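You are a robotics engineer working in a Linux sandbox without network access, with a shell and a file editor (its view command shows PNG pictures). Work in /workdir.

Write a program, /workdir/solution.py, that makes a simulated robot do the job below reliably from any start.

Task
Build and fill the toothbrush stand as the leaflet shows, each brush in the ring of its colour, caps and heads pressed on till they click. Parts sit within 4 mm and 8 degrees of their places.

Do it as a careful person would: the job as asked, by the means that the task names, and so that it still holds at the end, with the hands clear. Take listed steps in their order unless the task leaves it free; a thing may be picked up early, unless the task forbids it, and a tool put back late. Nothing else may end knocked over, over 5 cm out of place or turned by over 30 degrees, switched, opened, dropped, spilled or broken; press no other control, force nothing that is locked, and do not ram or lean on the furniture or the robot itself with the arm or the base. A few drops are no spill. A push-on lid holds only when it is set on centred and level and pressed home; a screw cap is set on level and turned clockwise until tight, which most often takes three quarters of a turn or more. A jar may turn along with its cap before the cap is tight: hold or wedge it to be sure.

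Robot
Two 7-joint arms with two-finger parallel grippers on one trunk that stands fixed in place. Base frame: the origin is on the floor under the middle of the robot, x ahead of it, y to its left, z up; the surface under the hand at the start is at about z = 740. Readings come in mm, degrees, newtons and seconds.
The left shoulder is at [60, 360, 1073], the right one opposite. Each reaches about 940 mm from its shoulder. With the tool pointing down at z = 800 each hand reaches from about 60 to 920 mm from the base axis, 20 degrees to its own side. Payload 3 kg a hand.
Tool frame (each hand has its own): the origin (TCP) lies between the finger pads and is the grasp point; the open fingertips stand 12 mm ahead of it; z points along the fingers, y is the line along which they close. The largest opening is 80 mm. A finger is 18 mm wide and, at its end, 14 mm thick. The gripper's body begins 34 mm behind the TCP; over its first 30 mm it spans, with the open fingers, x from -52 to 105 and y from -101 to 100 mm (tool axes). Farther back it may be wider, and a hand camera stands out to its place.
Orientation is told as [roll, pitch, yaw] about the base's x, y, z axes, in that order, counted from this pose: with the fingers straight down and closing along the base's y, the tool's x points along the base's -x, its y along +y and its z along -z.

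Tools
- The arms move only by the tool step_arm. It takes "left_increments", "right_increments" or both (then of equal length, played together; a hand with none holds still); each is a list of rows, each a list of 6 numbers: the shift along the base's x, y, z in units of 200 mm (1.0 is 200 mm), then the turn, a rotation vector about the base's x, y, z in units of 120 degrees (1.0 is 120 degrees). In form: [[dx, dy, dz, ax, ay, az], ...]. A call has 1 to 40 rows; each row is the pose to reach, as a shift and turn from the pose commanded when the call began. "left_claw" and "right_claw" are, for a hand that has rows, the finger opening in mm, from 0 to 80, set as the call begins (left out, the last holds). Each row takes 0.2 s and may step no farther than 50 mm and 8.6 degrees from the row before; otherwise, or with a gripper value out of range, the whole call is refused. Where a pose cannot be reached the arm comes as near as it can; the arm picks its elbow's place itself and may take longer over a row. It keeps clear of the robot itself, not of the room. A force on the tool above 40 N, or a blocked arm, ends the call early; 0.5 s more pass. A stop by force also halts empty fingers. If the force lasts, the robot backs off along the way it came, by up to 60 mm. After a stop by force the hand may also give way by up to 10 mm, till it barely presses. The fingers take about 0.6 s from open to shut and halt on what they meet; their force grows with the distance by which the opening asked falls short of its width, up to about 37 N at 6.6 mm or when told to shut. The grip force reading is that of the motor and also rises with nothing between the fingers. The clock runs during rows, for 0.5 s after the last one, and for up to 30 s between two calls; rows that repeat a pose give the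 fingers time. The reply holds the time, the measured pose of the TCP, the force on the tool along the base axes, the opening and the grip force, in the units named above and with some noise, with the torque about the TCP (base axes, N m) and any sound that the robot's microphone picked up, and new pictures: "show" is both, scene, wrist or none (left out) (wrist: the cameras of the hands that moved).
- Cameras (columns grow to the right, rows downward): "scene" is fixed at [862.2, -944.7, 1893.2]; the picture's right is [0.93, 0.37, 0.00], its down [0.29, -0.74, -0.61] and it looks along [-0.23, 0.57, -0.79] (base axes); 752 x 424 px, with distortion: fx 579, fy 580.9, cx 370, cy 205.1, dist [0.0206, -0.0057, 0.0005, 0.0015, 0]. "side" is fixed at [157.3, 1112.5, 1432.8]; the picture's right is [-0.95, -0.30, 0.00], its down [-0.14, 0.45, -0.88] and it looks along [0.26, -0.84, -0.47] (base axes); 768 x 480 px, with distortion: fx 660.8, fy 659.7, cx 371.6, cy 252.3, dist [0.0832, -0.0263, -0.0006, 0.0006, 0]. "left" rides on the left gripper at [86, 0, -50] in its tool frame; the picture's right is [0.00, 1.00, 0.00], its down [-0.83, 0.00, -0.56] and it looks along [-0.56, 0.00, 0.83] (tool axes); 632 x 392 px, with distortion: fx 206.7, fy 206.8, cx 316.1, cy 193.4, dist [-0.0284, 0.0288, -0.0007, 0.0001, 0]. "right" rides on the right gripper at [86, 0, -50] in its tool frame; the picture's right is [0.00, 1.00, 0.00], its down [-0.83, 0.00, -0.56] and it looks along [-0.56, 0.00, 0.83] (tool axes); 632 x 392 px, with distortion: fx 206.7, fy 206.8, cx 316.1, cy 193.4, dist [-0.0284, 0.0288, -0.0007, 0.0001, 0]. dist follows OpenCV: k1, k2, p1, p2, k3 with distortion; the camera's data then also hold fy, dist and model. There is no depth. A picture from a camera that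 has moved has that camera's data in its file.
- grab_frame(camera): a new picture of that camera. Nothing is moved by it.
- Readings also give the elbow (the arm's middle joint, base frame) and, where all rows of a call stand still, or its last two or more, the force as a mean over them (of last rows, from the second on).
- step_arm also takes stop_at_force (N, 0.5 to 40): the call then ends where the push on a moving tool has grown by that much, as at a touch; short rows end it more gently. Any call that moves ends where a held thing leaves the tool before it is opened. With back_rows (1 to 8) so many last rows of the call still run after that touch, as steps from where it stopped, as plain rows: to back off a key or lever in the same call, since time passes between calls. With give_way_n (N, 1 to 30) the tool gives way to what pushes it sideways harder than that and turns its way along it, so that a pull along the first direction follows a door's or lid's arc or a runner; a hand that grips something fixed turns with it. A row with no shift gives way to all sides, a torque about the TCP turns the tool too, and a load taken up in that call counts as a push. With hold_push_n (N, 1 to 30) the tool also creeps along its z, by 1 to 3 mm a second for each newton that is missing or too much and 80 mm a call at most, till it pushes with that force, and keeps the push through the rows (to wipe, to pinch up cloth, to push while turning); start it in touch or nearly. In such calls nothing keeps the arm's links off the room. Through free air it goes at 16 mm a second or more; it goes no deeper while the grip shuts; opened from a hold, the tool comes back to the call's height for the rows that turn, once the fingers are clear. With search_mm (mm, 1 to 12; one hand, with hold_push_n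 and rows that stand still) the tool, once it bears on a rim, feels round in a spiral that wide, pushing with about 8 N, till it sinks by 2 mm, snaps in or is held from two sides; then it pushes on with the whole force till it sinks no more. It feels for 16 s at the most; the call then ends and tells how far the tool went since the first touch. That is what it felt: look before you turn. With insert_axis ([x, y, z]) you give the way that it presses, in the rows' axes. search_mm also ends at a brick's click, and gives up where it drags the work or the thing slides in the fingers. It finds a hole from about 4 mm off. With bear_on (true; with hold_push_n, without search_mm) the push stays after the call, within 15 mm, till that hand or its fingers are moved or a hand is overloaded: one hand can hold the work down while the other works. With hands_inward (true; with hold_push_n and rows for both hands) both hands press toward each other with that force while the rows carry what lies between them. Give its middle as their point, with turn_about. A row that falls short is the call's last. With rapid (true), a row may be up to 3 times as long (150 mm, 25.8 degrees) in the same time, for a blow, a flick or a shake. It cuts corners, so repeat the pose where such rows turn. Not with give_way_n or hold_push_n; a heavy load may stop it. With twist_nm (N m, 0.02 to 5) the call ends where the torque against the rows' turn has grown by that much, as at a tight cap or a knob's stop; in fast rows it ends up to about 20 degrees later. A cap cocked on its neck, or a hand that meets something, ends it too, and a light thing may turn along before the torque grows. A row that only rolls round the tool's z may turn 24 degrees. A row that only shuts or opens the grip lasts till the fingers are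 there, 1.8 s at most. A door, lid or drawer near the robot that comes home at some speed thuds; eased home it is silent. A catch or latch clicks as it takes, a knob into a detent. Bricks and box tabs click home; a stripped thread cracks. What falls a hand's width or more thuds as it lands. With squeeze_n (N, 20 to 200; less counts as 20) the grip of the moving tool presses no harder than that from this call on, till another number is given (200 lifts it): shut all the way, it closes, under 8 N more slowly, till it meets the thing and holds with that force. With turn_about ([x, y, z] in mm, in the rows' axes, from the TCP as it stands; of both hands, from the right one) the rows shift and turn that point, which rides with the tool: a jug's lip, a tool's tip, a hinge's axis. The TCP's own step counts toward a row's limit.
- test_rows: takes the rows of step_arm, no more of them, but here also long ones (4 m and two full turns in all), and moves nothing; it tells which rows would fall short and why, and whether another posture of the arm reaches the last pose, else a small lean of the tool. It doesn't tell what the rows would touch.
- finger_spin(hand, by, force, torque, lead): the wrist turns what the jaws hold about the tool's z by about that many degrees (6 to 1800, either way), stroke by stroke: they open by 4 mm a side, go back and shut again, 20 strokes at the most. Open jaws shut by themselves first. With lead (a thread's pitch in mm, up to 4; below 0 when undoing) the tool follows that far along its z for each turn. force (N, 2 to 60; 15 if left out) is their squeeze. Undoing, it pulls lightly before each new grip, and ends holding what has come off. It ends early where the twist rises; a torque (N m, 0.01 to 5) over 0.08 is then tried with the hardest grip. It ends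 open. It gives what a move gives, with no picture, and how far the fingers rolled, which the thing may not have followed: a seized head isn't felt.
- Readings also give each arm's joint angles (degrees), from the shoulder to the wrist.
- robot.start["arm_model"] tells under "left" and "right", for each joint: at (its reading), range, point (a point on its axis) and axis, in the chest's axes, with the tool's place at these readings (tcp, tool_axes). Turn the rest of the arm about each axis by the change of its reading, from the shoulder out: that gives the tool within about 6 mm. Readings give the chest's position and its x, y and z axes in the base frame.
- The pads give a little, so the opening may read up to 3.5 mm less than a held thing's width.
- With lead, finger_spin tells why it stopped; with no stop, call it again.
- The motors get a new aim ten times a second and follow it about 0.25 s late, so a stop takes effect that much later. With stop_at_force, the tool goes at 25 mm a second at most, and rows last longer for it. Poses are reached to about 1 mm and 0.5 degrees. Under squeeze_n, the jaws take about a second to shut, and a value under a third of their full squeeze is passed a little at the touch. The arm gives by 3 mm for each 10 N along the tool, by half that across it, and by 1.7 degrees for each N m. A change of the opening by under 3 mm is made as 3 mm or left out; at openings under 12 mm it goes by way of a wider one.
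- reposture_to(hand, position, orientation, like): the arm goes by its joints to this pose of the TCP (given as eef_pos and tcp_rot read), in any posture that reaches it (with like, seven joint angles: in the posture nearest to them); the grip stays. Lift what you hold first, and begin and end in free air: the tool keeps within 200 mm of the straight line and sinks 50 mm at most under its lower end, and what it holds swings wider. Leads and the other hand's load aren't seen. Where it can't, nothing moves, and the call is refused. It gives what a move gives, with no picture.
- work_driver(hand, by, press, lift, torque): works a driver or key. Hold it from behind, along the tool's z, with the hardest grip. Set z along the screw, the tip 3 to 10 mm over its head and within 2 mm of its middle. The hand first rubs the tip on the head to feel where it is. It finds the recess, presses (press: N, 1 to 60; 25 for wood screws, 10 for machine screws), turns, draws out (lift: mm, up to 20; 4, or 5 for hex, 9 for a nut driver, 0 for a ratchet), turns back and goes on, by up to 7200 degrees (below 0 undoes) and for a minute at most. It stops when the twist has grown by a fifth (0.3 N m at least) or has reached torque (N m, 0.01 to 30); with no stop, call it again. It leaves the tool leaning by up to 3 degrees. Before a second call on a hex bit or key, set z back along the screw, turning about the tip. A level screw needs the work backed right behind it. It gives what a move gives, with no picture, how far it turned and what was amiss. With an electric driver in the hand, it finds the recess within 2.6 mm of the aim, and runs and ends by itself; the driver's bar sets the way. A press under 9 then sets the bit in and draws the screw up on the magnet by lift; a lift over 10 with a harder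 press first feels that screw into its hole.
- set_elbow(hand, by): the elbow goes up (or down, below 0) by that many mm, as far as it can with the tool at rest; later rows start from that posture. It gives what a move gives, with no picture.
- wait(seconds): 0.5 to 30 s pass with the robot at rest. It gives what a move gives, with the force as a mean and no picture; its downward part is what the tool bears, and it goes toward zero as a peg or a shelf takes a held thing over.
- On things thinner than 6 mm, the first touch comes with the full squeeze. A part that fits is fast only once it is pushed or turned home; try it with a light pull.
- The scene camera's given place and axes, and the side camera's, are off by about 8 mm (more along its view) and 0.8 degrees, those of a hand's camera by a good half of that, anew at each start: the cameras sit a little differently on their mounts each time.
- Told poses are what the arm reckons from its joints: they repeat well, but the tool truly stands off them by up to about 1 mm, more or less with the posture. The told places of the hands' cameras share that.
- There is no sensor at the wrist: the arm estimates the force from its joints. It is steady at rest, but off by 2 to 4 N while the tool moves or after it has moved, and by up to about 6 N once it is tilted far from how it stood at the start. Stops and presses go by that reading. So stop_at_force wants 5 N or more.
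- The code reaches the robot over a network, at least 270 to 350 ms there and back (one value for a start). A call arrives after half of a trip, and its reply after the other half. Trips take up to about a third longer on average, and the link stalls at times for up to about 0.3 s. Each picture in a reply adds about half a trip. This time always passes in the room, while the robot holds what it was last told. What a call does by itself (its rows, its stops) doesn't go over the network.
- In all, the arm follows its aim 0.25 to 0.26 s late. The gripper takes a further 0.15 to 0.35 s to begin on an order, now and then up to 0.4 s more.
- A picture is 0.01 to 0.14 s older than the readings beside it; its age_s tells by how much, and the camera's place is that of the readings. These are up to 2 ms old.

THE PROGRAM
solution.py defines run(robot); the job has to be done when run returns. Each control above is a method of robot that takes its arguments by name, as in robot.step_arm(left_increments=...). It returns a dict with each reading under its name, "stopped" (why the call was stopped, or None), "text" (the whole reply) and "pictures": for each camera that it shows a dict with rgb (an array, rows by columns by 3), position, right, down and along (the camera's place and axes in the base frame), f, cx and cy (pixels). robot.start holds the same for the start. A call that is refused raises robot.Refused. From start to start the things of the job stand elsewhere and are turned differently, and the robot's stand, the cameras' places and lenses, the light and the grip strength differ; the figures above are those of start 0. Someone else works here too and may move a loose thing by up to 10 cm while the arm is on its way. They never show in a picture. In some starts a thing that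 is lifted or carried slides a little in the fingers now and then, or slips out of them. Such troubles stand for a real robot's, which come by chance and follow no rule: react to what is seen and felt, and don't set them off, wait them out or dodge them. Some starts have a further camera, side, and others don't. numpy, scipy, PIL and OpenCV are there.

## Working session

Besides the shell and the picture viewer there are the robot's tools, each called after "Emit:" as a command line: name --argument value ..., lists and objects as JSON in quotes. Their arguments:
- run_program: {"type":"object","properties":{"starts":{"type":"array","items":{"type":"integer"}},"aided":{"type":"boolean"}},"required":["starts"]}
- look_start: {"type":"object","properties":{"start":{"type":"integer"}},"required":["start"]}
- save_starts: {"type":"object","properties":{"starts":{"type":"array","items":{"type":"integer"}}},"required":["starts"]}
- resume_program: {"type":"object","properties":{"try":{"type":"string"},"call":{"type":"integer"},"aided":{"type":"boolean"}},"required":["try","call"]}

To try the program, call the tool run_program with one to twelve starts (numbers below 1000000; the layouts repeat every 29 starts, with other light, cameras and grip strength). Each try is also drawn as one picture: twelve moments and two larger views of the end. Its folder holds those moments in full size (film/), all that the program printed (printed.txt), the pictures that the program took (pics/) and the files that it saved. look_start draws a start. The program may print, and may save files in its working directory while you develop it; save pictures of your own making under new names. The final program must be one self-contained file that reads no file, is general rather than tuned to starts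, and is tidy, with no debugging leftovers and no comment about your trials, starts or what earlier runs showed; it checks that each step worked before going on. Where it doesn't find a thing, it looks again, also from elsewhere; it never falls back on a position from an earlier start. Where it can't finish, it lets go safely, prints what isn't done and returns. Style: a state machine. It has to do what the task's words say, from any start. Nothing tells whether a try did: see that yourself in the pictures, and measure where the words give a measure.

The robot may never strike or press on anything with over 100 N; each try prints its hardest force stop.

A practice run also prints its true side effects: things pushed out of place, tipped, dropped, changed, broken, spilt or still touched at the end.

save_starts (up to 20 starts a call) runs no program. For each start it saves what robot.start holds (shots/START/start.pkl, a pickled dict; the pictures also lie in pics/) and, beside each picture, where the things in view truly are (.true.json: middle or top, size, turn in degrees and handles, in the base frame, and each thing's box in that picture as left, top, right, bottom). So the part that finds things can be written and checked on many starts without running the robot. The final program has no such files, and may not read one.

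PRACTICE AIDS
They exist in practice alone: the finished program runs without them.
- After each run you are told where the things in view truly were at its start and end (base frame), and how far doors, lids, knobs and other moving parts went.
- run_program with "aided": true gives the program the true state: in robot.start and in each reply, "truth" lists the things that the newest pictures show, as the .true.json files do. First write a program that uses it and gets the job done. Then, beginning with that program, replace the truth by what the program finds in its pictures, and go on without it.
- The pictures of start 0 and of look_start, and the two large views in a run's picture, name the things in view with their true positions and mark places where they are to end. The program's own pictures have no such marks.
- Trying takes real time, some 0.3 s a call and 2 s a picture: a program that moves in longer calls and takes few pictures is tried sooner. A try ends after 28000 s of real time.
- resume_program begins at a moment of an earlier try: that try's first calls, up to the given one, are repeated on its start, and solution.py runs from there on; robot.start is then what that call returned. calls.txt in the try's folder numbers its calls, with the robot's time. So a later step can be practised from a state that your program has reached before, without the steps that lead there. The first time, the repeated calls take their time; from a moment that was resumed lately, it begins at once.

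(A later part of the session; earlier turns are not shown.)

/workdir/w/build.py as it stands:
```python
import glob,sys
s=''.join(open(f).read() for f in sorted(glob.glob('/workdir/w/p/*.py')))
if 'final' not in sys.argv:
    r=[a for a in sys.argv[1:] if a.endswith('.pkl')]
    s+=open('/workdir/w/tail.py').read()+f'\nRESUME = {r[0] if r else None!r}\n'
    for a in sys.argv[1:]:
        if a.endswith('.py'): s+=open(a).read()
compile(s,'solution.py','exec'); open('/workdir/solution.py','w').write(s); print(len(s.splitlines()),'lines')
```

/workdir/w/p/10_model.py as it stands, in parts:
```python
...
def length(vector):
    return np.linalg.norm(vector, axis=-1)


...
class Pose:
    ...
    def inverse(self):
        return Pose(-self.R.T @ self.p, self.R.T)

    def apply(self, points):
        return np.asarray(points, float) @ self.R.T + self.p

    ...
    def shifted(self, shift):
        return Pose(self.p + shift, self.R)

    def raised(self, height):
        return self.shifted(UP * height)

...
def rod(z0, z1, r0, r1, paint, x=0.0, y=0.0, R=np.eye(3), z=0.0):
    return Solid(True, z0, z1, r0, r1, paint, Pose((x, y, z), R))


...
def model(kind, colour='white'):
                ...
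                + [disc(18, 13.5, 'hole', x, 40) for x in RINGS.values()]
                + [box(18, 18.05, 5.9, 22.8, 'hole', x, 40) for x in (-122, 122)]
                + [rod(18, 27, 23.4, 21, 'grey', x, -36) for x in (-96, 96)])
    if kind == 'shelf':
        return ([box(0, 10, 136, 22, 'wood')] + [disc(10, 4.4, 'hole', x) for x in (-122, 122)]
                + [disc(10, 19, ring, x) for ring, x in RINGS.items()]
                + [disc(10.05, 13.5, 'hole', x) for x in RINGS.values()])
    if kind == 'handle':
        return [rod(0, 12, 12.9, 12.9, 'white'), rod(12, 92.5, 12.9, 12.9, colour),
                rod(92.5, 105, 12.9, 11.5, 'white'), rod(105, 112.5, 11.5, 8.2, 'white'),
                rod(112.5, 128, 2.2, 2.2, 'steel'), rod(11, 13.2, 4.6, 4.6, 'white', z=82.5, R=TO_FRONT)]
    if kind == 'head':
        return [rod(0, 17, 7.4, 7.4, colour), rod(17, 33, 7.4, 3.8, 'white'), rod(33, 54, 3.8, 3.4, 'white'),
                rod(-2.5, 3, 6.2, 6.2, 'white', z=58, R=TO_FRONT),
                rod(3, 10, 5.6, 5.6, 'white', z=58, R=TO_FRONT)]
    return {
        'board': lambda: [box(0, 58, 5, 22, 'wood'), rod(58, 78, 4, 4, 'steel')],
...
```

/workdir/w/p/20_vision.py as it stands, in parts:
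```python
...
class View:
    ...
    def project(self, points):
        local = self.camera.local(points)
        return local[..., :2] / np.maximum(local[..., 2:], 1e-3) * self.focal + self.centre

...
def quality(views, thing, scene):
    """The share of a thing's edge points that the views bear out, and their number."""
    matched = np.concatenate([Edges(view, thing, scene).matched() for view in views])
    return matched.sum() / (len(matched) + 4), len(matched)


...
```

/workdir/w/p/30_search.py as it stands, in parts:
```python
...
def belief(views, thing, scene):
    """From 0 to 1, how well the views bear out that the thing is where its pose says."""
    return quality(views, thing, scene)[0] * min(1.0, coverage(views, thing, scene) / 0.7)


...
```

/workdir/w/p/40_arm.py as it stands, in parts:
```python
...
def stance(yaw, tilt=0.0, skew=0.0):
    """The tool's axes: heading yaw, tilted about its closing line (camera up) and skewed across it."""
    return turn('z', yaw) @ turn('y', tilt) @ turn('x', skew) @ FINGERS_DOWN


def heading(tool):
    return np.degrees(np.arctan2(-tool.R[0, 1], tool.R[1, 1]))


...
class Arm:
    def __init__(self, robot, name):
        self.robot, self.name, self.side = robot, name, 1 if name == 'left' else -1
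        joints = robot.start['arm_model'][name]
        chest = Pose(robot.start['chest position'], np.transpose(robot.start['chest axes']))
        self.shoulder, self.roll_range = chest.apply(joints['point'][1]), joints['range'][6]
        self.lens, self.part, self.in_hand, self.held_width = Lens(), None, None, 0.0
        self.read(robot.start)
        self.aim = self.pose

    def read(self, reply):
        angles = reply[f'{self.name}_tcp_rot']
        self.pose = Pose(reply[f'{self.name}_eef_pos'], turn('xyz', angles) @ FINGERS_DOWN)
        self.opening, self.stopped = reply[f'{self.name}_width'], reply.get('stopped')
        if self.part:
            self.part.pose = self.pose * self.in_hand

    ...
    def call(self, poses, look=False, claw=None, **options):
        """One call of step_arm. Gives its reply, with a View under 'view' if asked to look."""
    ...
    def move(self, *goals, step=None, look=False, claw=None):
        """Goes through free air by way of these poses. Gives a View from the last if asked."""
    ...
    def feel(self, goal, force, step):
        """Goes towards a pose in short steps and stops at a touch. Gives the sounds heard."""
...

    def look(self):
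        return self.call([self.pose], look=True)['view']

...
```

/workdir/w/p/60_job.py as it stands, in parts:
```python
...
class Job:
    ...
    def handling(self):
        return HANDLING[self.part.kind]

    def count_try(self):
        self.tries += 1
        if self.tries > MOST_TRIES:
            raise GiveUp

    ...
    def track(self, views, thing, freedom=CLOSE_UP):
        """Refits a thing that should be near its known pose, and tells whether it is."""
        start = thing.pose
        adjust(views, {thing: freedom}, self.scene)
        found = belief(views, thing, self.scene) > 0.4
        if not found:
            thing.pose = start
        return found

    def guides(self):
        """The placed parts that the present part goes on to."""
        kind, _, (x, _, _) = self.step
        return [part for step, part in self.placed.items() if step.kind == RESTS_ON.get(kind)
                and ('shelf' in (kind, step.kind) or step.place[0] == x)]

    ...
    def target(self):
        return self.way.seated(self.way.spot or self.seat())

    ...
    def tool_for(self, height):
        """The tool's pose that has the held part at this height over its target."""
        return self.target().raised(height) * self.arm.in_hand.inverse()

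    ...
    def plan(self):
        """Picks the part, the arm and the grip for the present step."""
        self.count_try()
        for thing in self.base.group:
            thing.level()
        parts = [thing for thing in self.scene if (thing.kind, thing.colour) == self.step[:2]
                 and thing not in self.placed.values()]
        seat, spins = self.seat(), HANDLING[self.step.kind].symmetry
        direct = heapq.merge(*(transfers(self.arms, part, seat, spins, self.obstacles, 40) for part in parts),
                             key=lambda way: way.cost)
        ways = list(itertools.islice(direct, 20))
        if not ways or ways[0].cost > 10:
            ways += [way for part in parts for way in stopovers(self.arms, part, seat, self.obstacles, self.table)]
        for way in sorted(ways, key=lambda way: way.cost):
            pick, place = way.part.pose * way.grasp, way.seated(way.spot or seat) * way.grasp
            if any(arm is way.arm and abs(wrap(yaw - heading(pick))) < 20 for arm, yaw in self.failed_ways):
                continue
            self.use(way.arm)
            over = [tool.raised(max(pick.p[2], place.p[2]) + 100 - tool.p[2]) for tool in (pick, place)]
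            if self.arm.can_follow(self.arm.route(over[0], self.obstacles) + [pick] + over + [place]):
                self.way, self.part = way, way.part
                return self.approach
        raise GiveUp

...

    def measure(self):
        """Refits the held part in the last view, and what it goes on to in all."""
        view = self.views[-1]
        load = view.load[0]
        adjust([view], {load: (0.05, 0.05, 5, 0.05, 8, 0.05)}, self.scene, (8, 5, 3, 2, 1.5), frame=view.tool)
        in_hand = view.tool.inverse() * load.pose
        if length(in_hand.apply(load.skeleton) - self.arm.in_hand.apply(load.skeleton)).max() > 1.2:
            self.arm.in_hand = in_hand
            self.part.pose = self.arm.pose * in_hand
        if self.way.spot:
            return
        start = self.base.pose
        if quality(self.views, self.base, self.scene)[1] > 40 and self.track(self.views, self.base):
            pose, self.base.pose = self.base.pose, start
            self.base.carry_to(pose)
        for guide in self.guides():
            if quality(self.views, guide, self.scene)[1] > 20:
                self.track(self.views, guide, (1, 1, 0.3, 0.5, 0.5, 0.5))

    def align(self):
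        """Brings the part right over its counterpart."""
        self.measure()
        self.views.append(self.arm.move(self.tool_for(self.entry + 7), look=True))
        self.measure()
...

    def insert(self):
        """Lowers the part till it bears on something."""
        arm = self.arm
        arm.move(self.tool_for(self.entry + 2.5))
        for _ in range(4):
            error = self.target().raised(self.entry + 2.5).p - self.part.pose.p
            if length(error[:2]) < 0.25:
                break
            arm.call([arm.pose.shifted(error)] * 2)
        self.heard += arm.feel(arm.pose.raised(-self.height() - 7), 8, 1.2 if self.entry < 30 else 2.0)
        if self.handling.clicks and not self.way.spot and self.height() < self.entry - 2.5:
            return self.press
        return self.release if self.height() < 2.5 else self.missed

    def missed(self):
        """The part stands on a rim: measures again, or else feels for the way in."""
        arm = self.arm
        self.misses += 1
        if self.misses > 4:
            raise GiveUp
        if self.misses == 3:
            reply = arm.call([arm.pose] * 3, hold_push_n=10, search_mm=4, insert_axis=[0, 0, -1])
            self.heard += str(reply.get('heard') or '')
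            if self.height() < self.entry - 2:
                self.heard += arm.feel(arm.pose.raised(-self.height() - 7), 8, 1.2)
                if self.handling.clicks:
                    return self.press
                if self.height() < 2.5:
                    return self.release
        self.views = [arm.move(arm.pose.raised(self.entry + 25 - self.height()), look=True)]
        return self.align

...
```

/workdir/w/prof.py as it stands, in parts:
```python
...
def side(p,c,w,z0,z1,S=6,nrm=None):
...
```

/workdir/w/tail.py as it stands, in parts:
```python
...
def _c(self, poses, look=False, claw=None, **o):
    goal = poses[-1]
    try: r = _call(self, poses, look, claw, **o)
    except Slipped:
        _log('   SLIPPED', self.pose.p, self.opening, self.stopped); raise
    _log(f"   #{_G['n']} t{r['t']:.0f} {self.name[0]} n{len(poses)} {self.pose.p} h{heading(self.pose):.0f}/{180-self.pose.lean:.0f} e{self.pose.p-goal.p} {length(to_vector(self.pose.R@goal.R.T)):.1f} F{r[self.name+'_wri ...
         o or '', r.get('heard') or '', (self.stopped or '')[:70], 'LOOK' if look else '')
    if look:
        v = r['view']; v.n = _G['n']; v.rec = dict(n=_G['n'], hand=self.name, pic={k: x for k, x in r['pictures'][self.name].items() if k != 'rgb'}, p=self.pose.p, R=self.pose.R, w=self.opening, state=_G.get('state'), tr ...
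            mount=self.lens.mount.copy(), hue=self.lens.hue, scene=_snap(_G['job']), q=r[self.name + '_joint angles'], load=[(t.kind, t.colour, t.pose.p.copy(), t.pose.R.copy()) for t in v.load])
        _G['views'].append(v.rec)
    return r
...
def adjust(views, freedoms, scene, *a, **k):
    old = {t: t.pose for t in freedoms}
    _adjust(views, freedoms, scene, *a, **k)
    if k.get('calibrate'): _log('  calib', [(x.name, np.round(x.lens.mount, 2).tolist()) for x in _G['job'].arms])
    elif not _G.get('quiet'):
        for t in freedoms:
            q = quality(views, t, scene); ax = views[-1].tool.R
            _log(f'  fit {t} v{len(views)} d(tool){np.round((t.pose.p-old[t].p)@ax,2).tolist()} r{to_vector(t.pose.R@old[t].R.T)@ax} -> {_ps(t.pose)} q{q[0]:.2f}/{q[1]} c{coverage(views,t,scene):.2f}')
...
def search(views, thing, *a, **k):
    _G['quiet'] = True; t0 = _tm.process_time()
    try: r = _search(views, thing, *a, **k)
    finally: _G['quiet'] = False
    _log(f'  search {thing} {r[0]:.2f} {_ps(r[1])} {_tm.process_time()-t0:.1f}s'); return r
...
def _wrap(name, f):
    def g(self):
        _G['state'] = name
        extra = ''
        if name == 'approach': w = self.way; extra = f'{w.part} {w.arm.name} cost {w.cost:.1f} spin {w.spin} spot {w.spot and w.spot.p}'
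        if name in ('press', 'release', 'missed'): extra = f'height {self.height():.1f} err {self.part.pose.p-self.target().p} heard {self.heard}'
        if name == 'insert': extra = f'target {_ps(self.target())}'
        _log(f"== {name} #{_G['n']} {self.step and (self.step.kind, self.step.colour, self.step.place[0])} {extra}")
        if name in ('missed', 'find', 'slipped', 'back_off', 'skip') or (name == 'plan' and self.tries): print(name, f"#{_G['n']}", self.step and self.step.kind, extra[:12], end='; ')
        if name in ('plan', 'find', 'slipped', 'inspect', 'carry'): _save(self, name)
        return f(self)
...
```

View /workdir/w/a.png

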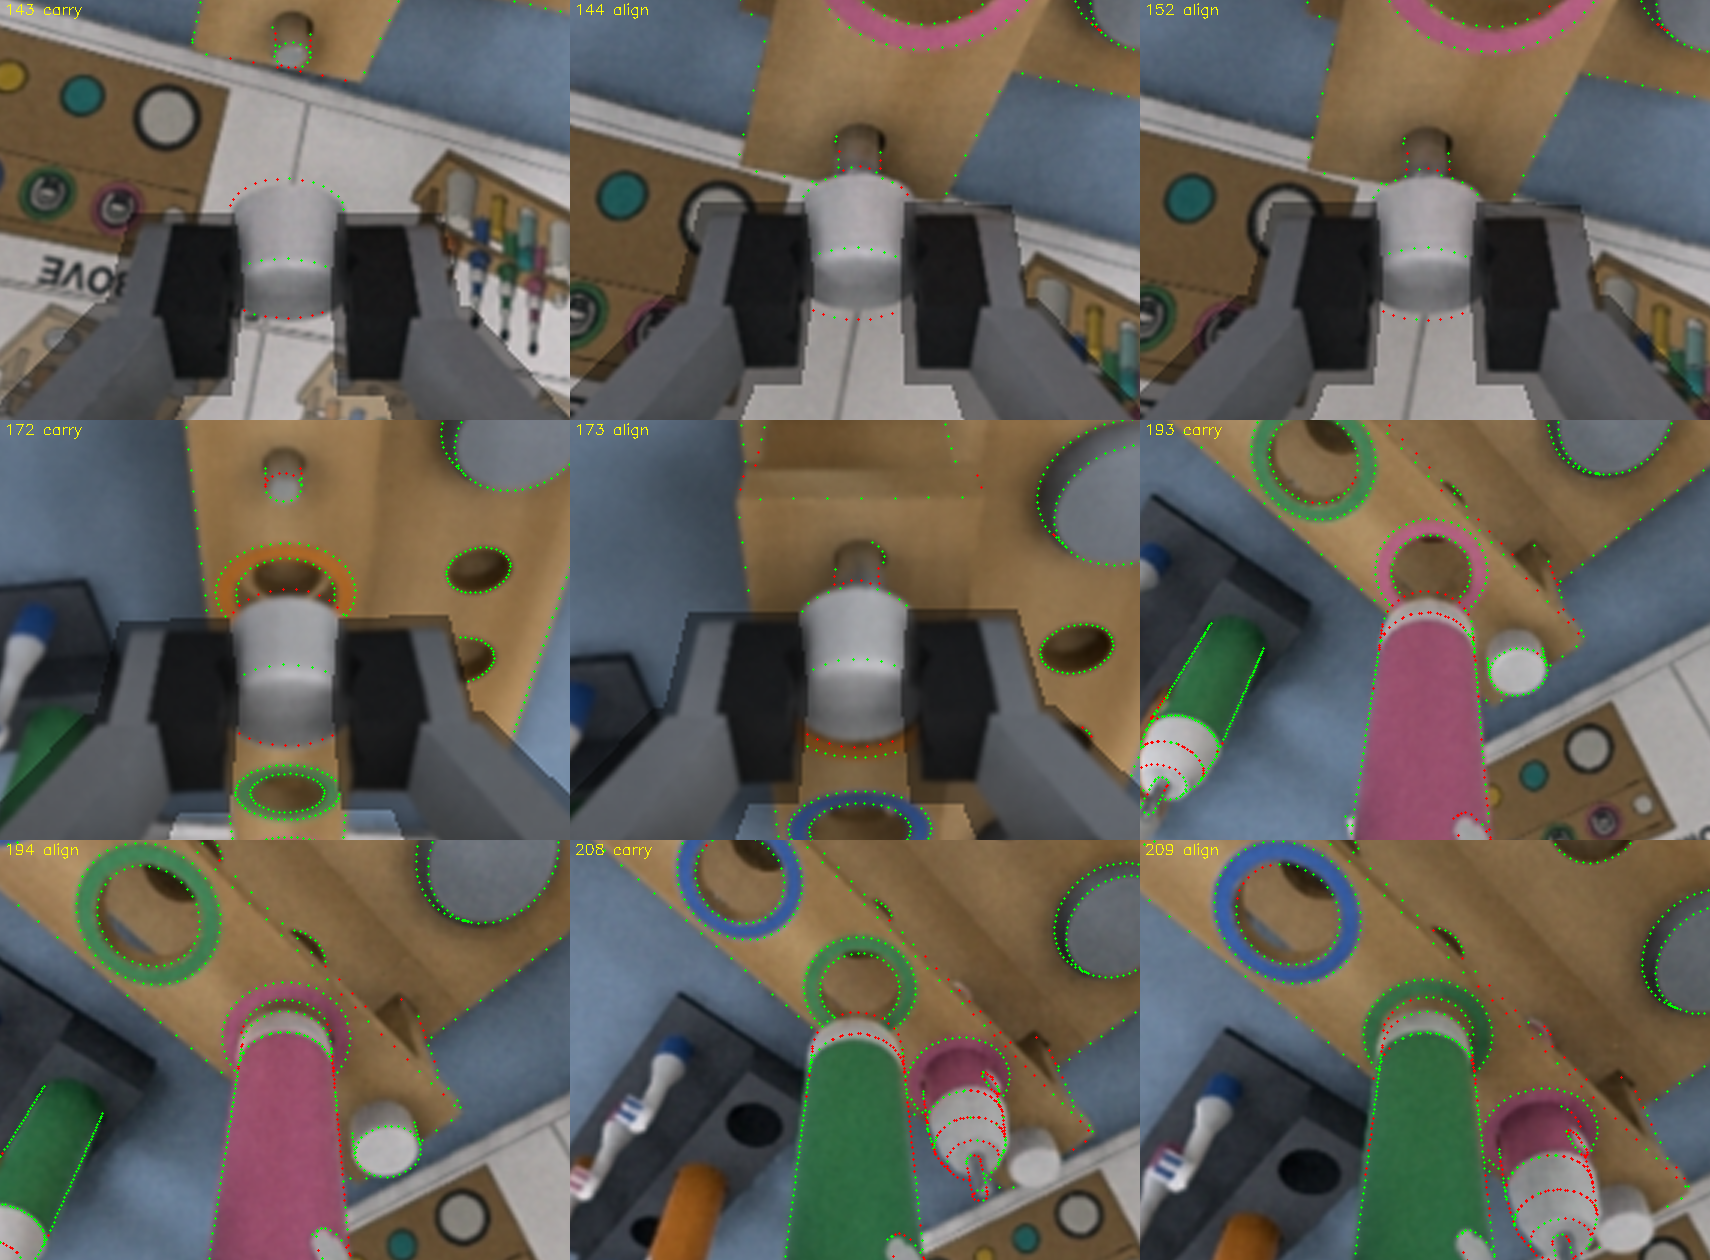

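```bash
cd /workdir/w; cat > ed.py <<'E'
def sub(f,a,b):
    f='/workdir/w/p/'+f; s=open(f).read(); assert s.count(a)==1,(f,s.count(a),a); open(f,'w').write(s.replace(a,b))
def method(f,name,text):
    import re
    f='/workdir/w/p/'+f; s=open(f).read()
    m=re.search(r'^( *)def '+name+r'\(.*?(?=^\1(?:def |@|class |# ---)|^(?:def |class |@|# ---|[A-Z_]+ ?[=,])|\Z)',s,re.S|re.M); assert m,name
    old=m.group(0); tail=old[len(old.rstrip('\n')):]
    open(f,'w').write(s[:m.start()]+text.strip('\n')+tail+s[m.end():])
E
python3 - <<'E'
from ed import *
sub('40_arm.py',"        self.shoulder, self.roll_range = chest.apply(joints['point'][1]), joints['range'][6]\n",
"        self.shoulder = chest.apply(joints['point'][1])\n        self.roll_range = sorted(np.multiply(joints['range'][6], -np.sign(joints['axis'][0][2])))\n")
sub('40_arm.py',"        self.opening, self.stopped = reply[f'{self.name}_width'], reply.get('stopped')\n",
"        self.opening, self.stopped = reply[f'{self.name}_width'], reply.get('stopped')\n        self.joints = reply[f'{self.name}_joint angles']\n")
sub('40_arm.py',"    def look(self):",'''    def raise_elbow(self):
        """Brings the elbow back up if it has swung out to the side."""
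        if abs(self.joints[2]) > 40:
            self.read(self.robot.set_elbow(hand=self.name, by=300))
            self.aim = self.pose

    def look(self):''')
sub('10_model.py',"rod(0, 12, 12.9, 12.9, 'white'), rod(12, 92.5,","rod(0, 15.5, 12.9, 12.9, 'white'), rod(15.5, 92.5,")
sub('60_job.py',"found = belief(views, thing, self.scene) > 0.4","found = quality(views, thing, self.scene)[0] > 0.4")
sub('60_job.py',"        self.count_try()\n        for thing in self.base.group:","        self.count_try()\n        self.arm.raise_elbow()\n        for thing in self.base.group:")
method('60_job.py','measure','''
    def measure(self):
        """Refits the held part in the last view, and what it goes on to in all."""
        view = self.views[-1]
        load = view.load[0]
        before = view.project(load.points)
        adjust([view], {load: (0.05, 0.05, 5, 0.05, 8, 0.05)}, self.scene, (8, 5, 3, 2, 1.5), frame=view.tool)
        if np.percentile(length(view.project(load.points) - before), 80) > 3:
            self.arm.in_hand = view.tool.inverse() * load.pose
            self.part.pose = self.arm.pose * self.arm.in_hand
        if self.way.spot:
            return
        for anchor in (thing for thing in self.base.group if thing.kind in ('base', 'shelf')):
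            start = anchor.pose
            if quality(self.views, anchor, self.scene)[1] > 80 and self.track(self.views, anchor):
                pose, anchor.pose = anchor.pose, start
                for thing in self.base.group:
                    if thing is anchor or thing.height > anchor.height:
                        thing.pose = pose * start.inverse() * thing.pose
        for guide in self.guides():
            if guide.kind != 'shelf' and quality(self.views, guide, self.scene)[1] > 20:
                self.track(self.views, guide, (0.5, 0.5, 0.2, 0.3, 0.3, 0.3))
''')
method('60_job.py','insert','''
    def insert(self):
        """Brings the part to rest just over the way in, as often as it takes to be exact."""
        arm, goal, error = self.arm, self.tool_for(self.entry + 2), np.zeros(3)
        for allowed in (0.35, 0.4, 0.45, 0.55, 0.7):
            aim = goal.shifted(error / 2)
            arm.call([aim.shifted((2.5, 2.5, 5))] + [aim.raised(height) for height in (4, 3, 2, 1, 0)])
            error = (self.part.pose.p - self.target().p) * (1, 1, 0)
            if length(error) < allowed:
                break
        return self.lower

    def lower(self):
        """Lowers the part till it bears on something."""
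        self.heard += self.arm.feel(self.arm.pose.raised(-self.height() - 7), 8, 1.2 if self.entry < 30 else 2.0)
        if self.handling.clicks and not self.way.spot and self.height() < self.entry - 2.5:
            return self.press
        return self.release if self.height() < 2.5 else self.missed
''')
method('60_job.py','missed','''
    def missed(self):
        """The part stands on a rim: by turns it feels for the way in and is measured anew."""
        arm, height = self.arm, self.height()
        self.misses += 1
        if self.misses > 5:
            raise GiveUp
        if self.misses % 2:
            reply = arm.call([arm.pose] * 3, hold_push_n=10, search_mm=3, insert_axis=[0, 0, -1])
            self.heard += str(reply.get('heard') or '')
            if self.height() < height - 1.8:
                return self.lower
        self.views = [arm.move(arm.pose.raised(self.entry + 35 - self.height()), look=True)]
        return self.align
''')
s=open('tail.py').read()
s=s.replace("if name in ('press', 'release', 'missed'): extra = f'height {self.height():.1f} err {self.part.pose.p-self.target().p} heard {self.heard}'",
"if name in ('press', 'release', 'missed', 'lower'): extra = f'height {self.height():.1f} err(tool) {(self.part.pose.p-self.target().p)@stance(heading(self.arm.pose))} heard {self.heard}'")
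s=s.replace("(self.stopped or '')[:70]","(self.stopped or '')[15:(260 if 'search_mm' in o else 75)]")
s=s.replace("w{self.opening}\",","w{self.opening} q3:{self.joints[2]:.0f}\",")
open('tail.py','w').write(s)
E
python3 build.py
```

```text
1570 lines
```

Emit:
run_program --starts '[101,102,103]' --aided true

```text
start 101: the program ran to its end; ended at 642 s after 260 calls; force stops 0; side effects: none; picture: runs/011_start101/film.png
truly, at the start (base frame, mm): bamboo base middle [509.0, -2.0, 753.0], turned -95.0 degrees; side board middle [448.0, 316.0, 784.0], turned -91.0 degrees; rinsing cup middle [353.0, -109.0, 775.0], turned -109.0 degrees; side board middle [447.0, 256.0, 784.0], turned -91.0 degrees; rinsing cup middle [359.0, 184.0, 775.0], turned 112.0 degrees; brush shelf middle [603.0, 304.0, 762.0], turned -81.0 degrees; pink brush handle middle [646.0, -354.0, 810.0], turned -92.0 degrees; green brush handle middle [649.0, -254.0, 810.0], turned -92.0 degrees; blue brush handle middle [644.0, -404.0, 810.0], turned -92.0 degrees; orange brush handle middle [647.0, -304.0, 810.0], turned -92.0 degrees; toothpaste dispenser middle [361.0, -436.0, 789.0], turned -74.0 degrees; sand timer middle [388.0, -254.0, 774.0], turned 40.0 degrees; pin cap middle [399.0, 110.0, 747.0], turned -92.0 degrees; pin cap middle [503.0, 389.0, 747.0], turned -61.0 degrees; pink brush head middle [597.0, -302.0, 778.0], turned -92.0 degrees; green brush head middle [594.0, -402.0, 778.0], turned -92.0 degrees
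truly, at the end (base frame, mm): bamboo base middle [509.0, -2.0, 753.0], turned -95.0 degrees; side board middle [559.0, 117.0, 787.0], turned -95.0 degrees; rinsing cup middle [353.0, -109.0, 775.0], turned -109.0 degrees; side board middle [540.0, -127.0, 787.0], turned -94.0 degrees; rinsing cup middle [359.0, 184.0, 775.0], turned 112.0 degrees; brush shelf middle [549.0, -5.0, 811.0], turned -94.0 degrees; pink brush handle middle [556.0, 73.0, 812.0], turned -93.0 degrees; green brush handle middle [551.0, 22.0, 812.0], turned -94.0 degrees; blue brush handle middle [547.0, -31.0, 812.0], turned -95.0 degrees; orange brush handle middle [543.0, -82.0, 812.0], turned -95.0 degrees; toothpaste dispenser middle [361.0, -436.0, 789.0], turned -74.0 degrees; sand timer middle [388.0, -254.0, 774.0], turned 40.0 degrees; pin cap middle [540.0, -127.0, 823.0], turned -84.0 degrees; pin cap middle [559.0, 117.0, 823.0], turned -66.0 degrees; pink brush head middle [555.0, 73.0, 892.0], turned -93.0 degrees; green brush head middle [550.0, 22.0, 892.0], turned -100.0 degrees
skip #259 timer ; Not done: the white timer at x = 28 on the base.
Not done: the white dispenser at x = -28 on the base.
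Not done: the white cup at x = -96 on the base.
Not done: the white cup at x = 96 on the base.
| placed 13 calls 260 cpu 44

start 102: the program ran to its end; ended at 979 s after 397 calls; force stops 0; side effects: none; picture: runs/011_start102/film.png
truly, at the start (base frame, mm): bamboo base middle [698.0, -125.0, 753.0], turned -85.0 degrees; side board middle [650.0, 184.0, 784.0], turned -90.0 degrees; rinsing cup middle [449.0, 129.0, 775.0], turned 60.0 degrees; side board middle [650.0, 124.0, 784.0], turned -90.0 degrees; rinsing cup middle [486.0, 38.0, 775.0], turned -151.0 degrees; brush shelf middle [739.0, 265.0, 762.0], turned -88.0 degrees; pink brush handle middle [801.0, -458.0, 810.0], turned -97.0 degrees; green brush handle middle [814.0, -359.0, 810.0], turned -97.0 degrees; blue brush handle middle [795.0, -508.0, 810.0], turned -97.0 degrees; orange brush handle middle [808.0, -409.0, 810.0], turned -97.0 degrees; toothpaste dispenser middle [490.0, -131.0, 789.0], turned 166.0 degrees; sand timer middle [619.0, -392.0, 774.0], turned -30.0 degrees; pin cap middle [523.0, 252.0, 747.0], turned -31.0 degrees; pin cap middle [568.0, 205.0, 747.0], turned -114.0 degrees; pink brush head middle [758.0, -402.0, 778.0], turned -97.0 degrees; green brush head middle [745.0, -502.0, 778.0], turned -97.0 degrees
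truly, at the end (base frame, mm): bamboo base middle [698.0, -125.0, 753.0], turned -85.0 degrees; side board middle [748.0, -243.0, 787.0], turned -85.0 degrees; rinsing cup middle [449.0, 129.0, 775.0], turned 60.0 degrees; side board middle [727.0, 0.0, 787.0], turned -85.0 degrees; rinsing cup middle [486.0, 38.0, 775.0], turned -151.0 degrees; brush shelf middle [738.0, -121.0, 811.0], turned -85.0 degrees; pink brush handle middle [731.0, -44.0, 812.0], turned -83.0 degrees; green brush handle middle [735.0, -95.0, 812.0], turned -82.0 degrees; blue brush handle middle [740.0, -147.0, 812.0], turned -85.0 degrees; orange brush handle middle [745.0, -199.0, 812.0], turned -85.0 degrees; toothpaste dispenser middle [490.0, -131.0, 789.0], turned 166.0 degrees; sand timer middle [664.0, -156.0, 782.0], turned -23.0 degrees; pin cap middle [727.0, 0.0, 823.0], turned -31.0 degrees; pin cap middle [748.0, -243.0, 823.0], turned -108.0 degrees; pink brush head middle [730.0, -44.0, 892.0], turned -83.0 degrees; green brush head middle [734.0, -95.0, 892.0], turned -91.0 degrees
missed #230 head height 15.7 ; missed #284 timer height 10.4 ; missed #286 timer height 7.6 e; plan #293 timer ; plan #310 timer ; plan #324 timer ; missed #337 timer height 9.1 e; missed #339 timer height 6.9 e; plan #348 timer ; plan #365 timer ; plan #381 timer ; plan #396 timer ; skip #396 timer ; Not done: the white timer at x = 28 on the base.
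Not done: the white dispenser at x = -28 on the base.
Not done: the white cup at x = -96 on the base.
Not done: the white cup at x = 96 on the base.
| placed 13 calls 397 cpu 64

start 103: the program ran to its end; ended at 331 s after 144 calls; force stops 0; side effects: none; picture: runs/011_start103/film.png
truly, at the start (base frame, mm): bamboo base middle [487.0, 18.0, 753.0], turned -4.0 degrees; side board middle [553.0, 268.0, 784.0], turned -93.0 degrees; rinsing cup middle [697.0, 71.0, 775.0], turned -77.0 degrees; side board middle [550.0, 208.0, 784.0], turned -93.0 degrees; rinsing cup middle [439.0, 277.0, 775.0], turned 24.0 degrees; brush shelf middle [680.0, 361.0, 762.0], turned -99.0 degrees; pink brush handle middle [725.0, -320.0, 810.0], turned -80.0 degrees; green brush handle middle [709.0, -221.0, 810.0], turned -80.0 degrees; blue brush handle middle [734.0, -369.0, 810.0], turned -80.0 degrees; orange brush handle middle [717.0, -270.0, 810.0], turned -80.0 degrees; toothpaste dispenser middle [466.0, -271.0, 789.0], turned -125.0 degrees; sand timer middle [581.0, -120.0, 774.0], turned 156.0 degrees; pin cap middle [391.0, 141.0, 747.0], turned -53.0 degrees; pin cap middle [766.0, 165.0, 747.0], turned -144.0 degrees; pink brush head middle [667.0, -279.0, 778.0], turned -80.0 degrees; green brush head middle [684.0, -377.0, 778.0], turned -80.0 degrees
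truly, at the end (base frame, mm): bamboo base middle [487.0, 18.0, 753.0], turned -4.0 degrees; side board middle [611.0, 50.0, 787.0], turned -4.0 degrees; rinsing cup middle [697.0, 71.0, 775.0], turned -77.0 degrees; side board middle [367.0, 66.0, 787.0], turned -3.0 degrees; rinsing cup middle [439.0, 277.0, 775.0], turned 24.0 degrees; brush shelf middle [489.0, 58.0, 811.0], turned -4.0 degrees; pink brush handle middle [725.0, -320.0, 810.0], turned -80.0 degrees; green brush handle middle [709.0, -221.0, 810.0], turned -80.0 degrees; blue brush handle middle [734.0, -369.0, 810.0], turned -80.0 degrees; orange brush handle middle [717.0, -270.0, 810.0], turned -80.0 degrees; toothpaste dispenser middle [466.0, -271.0, 789.0], turned -125.0 degrees; sand timer middle [581.0, -120.0, 774.0], turned 156.0 degrees; pin cap middle [391.0, 141.0, 747.0], turned -53.0 degrees; pin cap middle [368.0, 66.0, 823.0], turned -147.0 degrees; pink brush head middle [667.0, -279.0, 778.0], turned -80.0 degrees; green brush head middle [684.0, -377.0, 778.0], turned -80.0 degrees
find #101 cap ; plan #107 cap ; find #116 cap ; plan #122 cap ; find #130 cap ; plan #136 cap ; find #143 cap ; skip #143 cap ; Not done: the white cap at x = 122 on the base.
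Not done: the pink handle at x = -78 on the base.
Not done: the green handle at x = -26 on the base.
Not done: the blue handle at x = 26 on the base.
Not done: the orange handle at x = 78 on the base.
Not done: the pink head at x = -78 on the base.
Not done: the green head at x = -26 on the base.
Not done: the blue head at x = 26 on the base.
Not done: the orange head at x = 78 on the base.
Not done: the white timer at x = 28 on the base.
Not done: the white dispenser at x = -28 on the base.
Not done: the white cup at x = -96 on the base.
Not done: the white cup at x = 96 on the base.
| placed 4 calls 144 cpu 34
```

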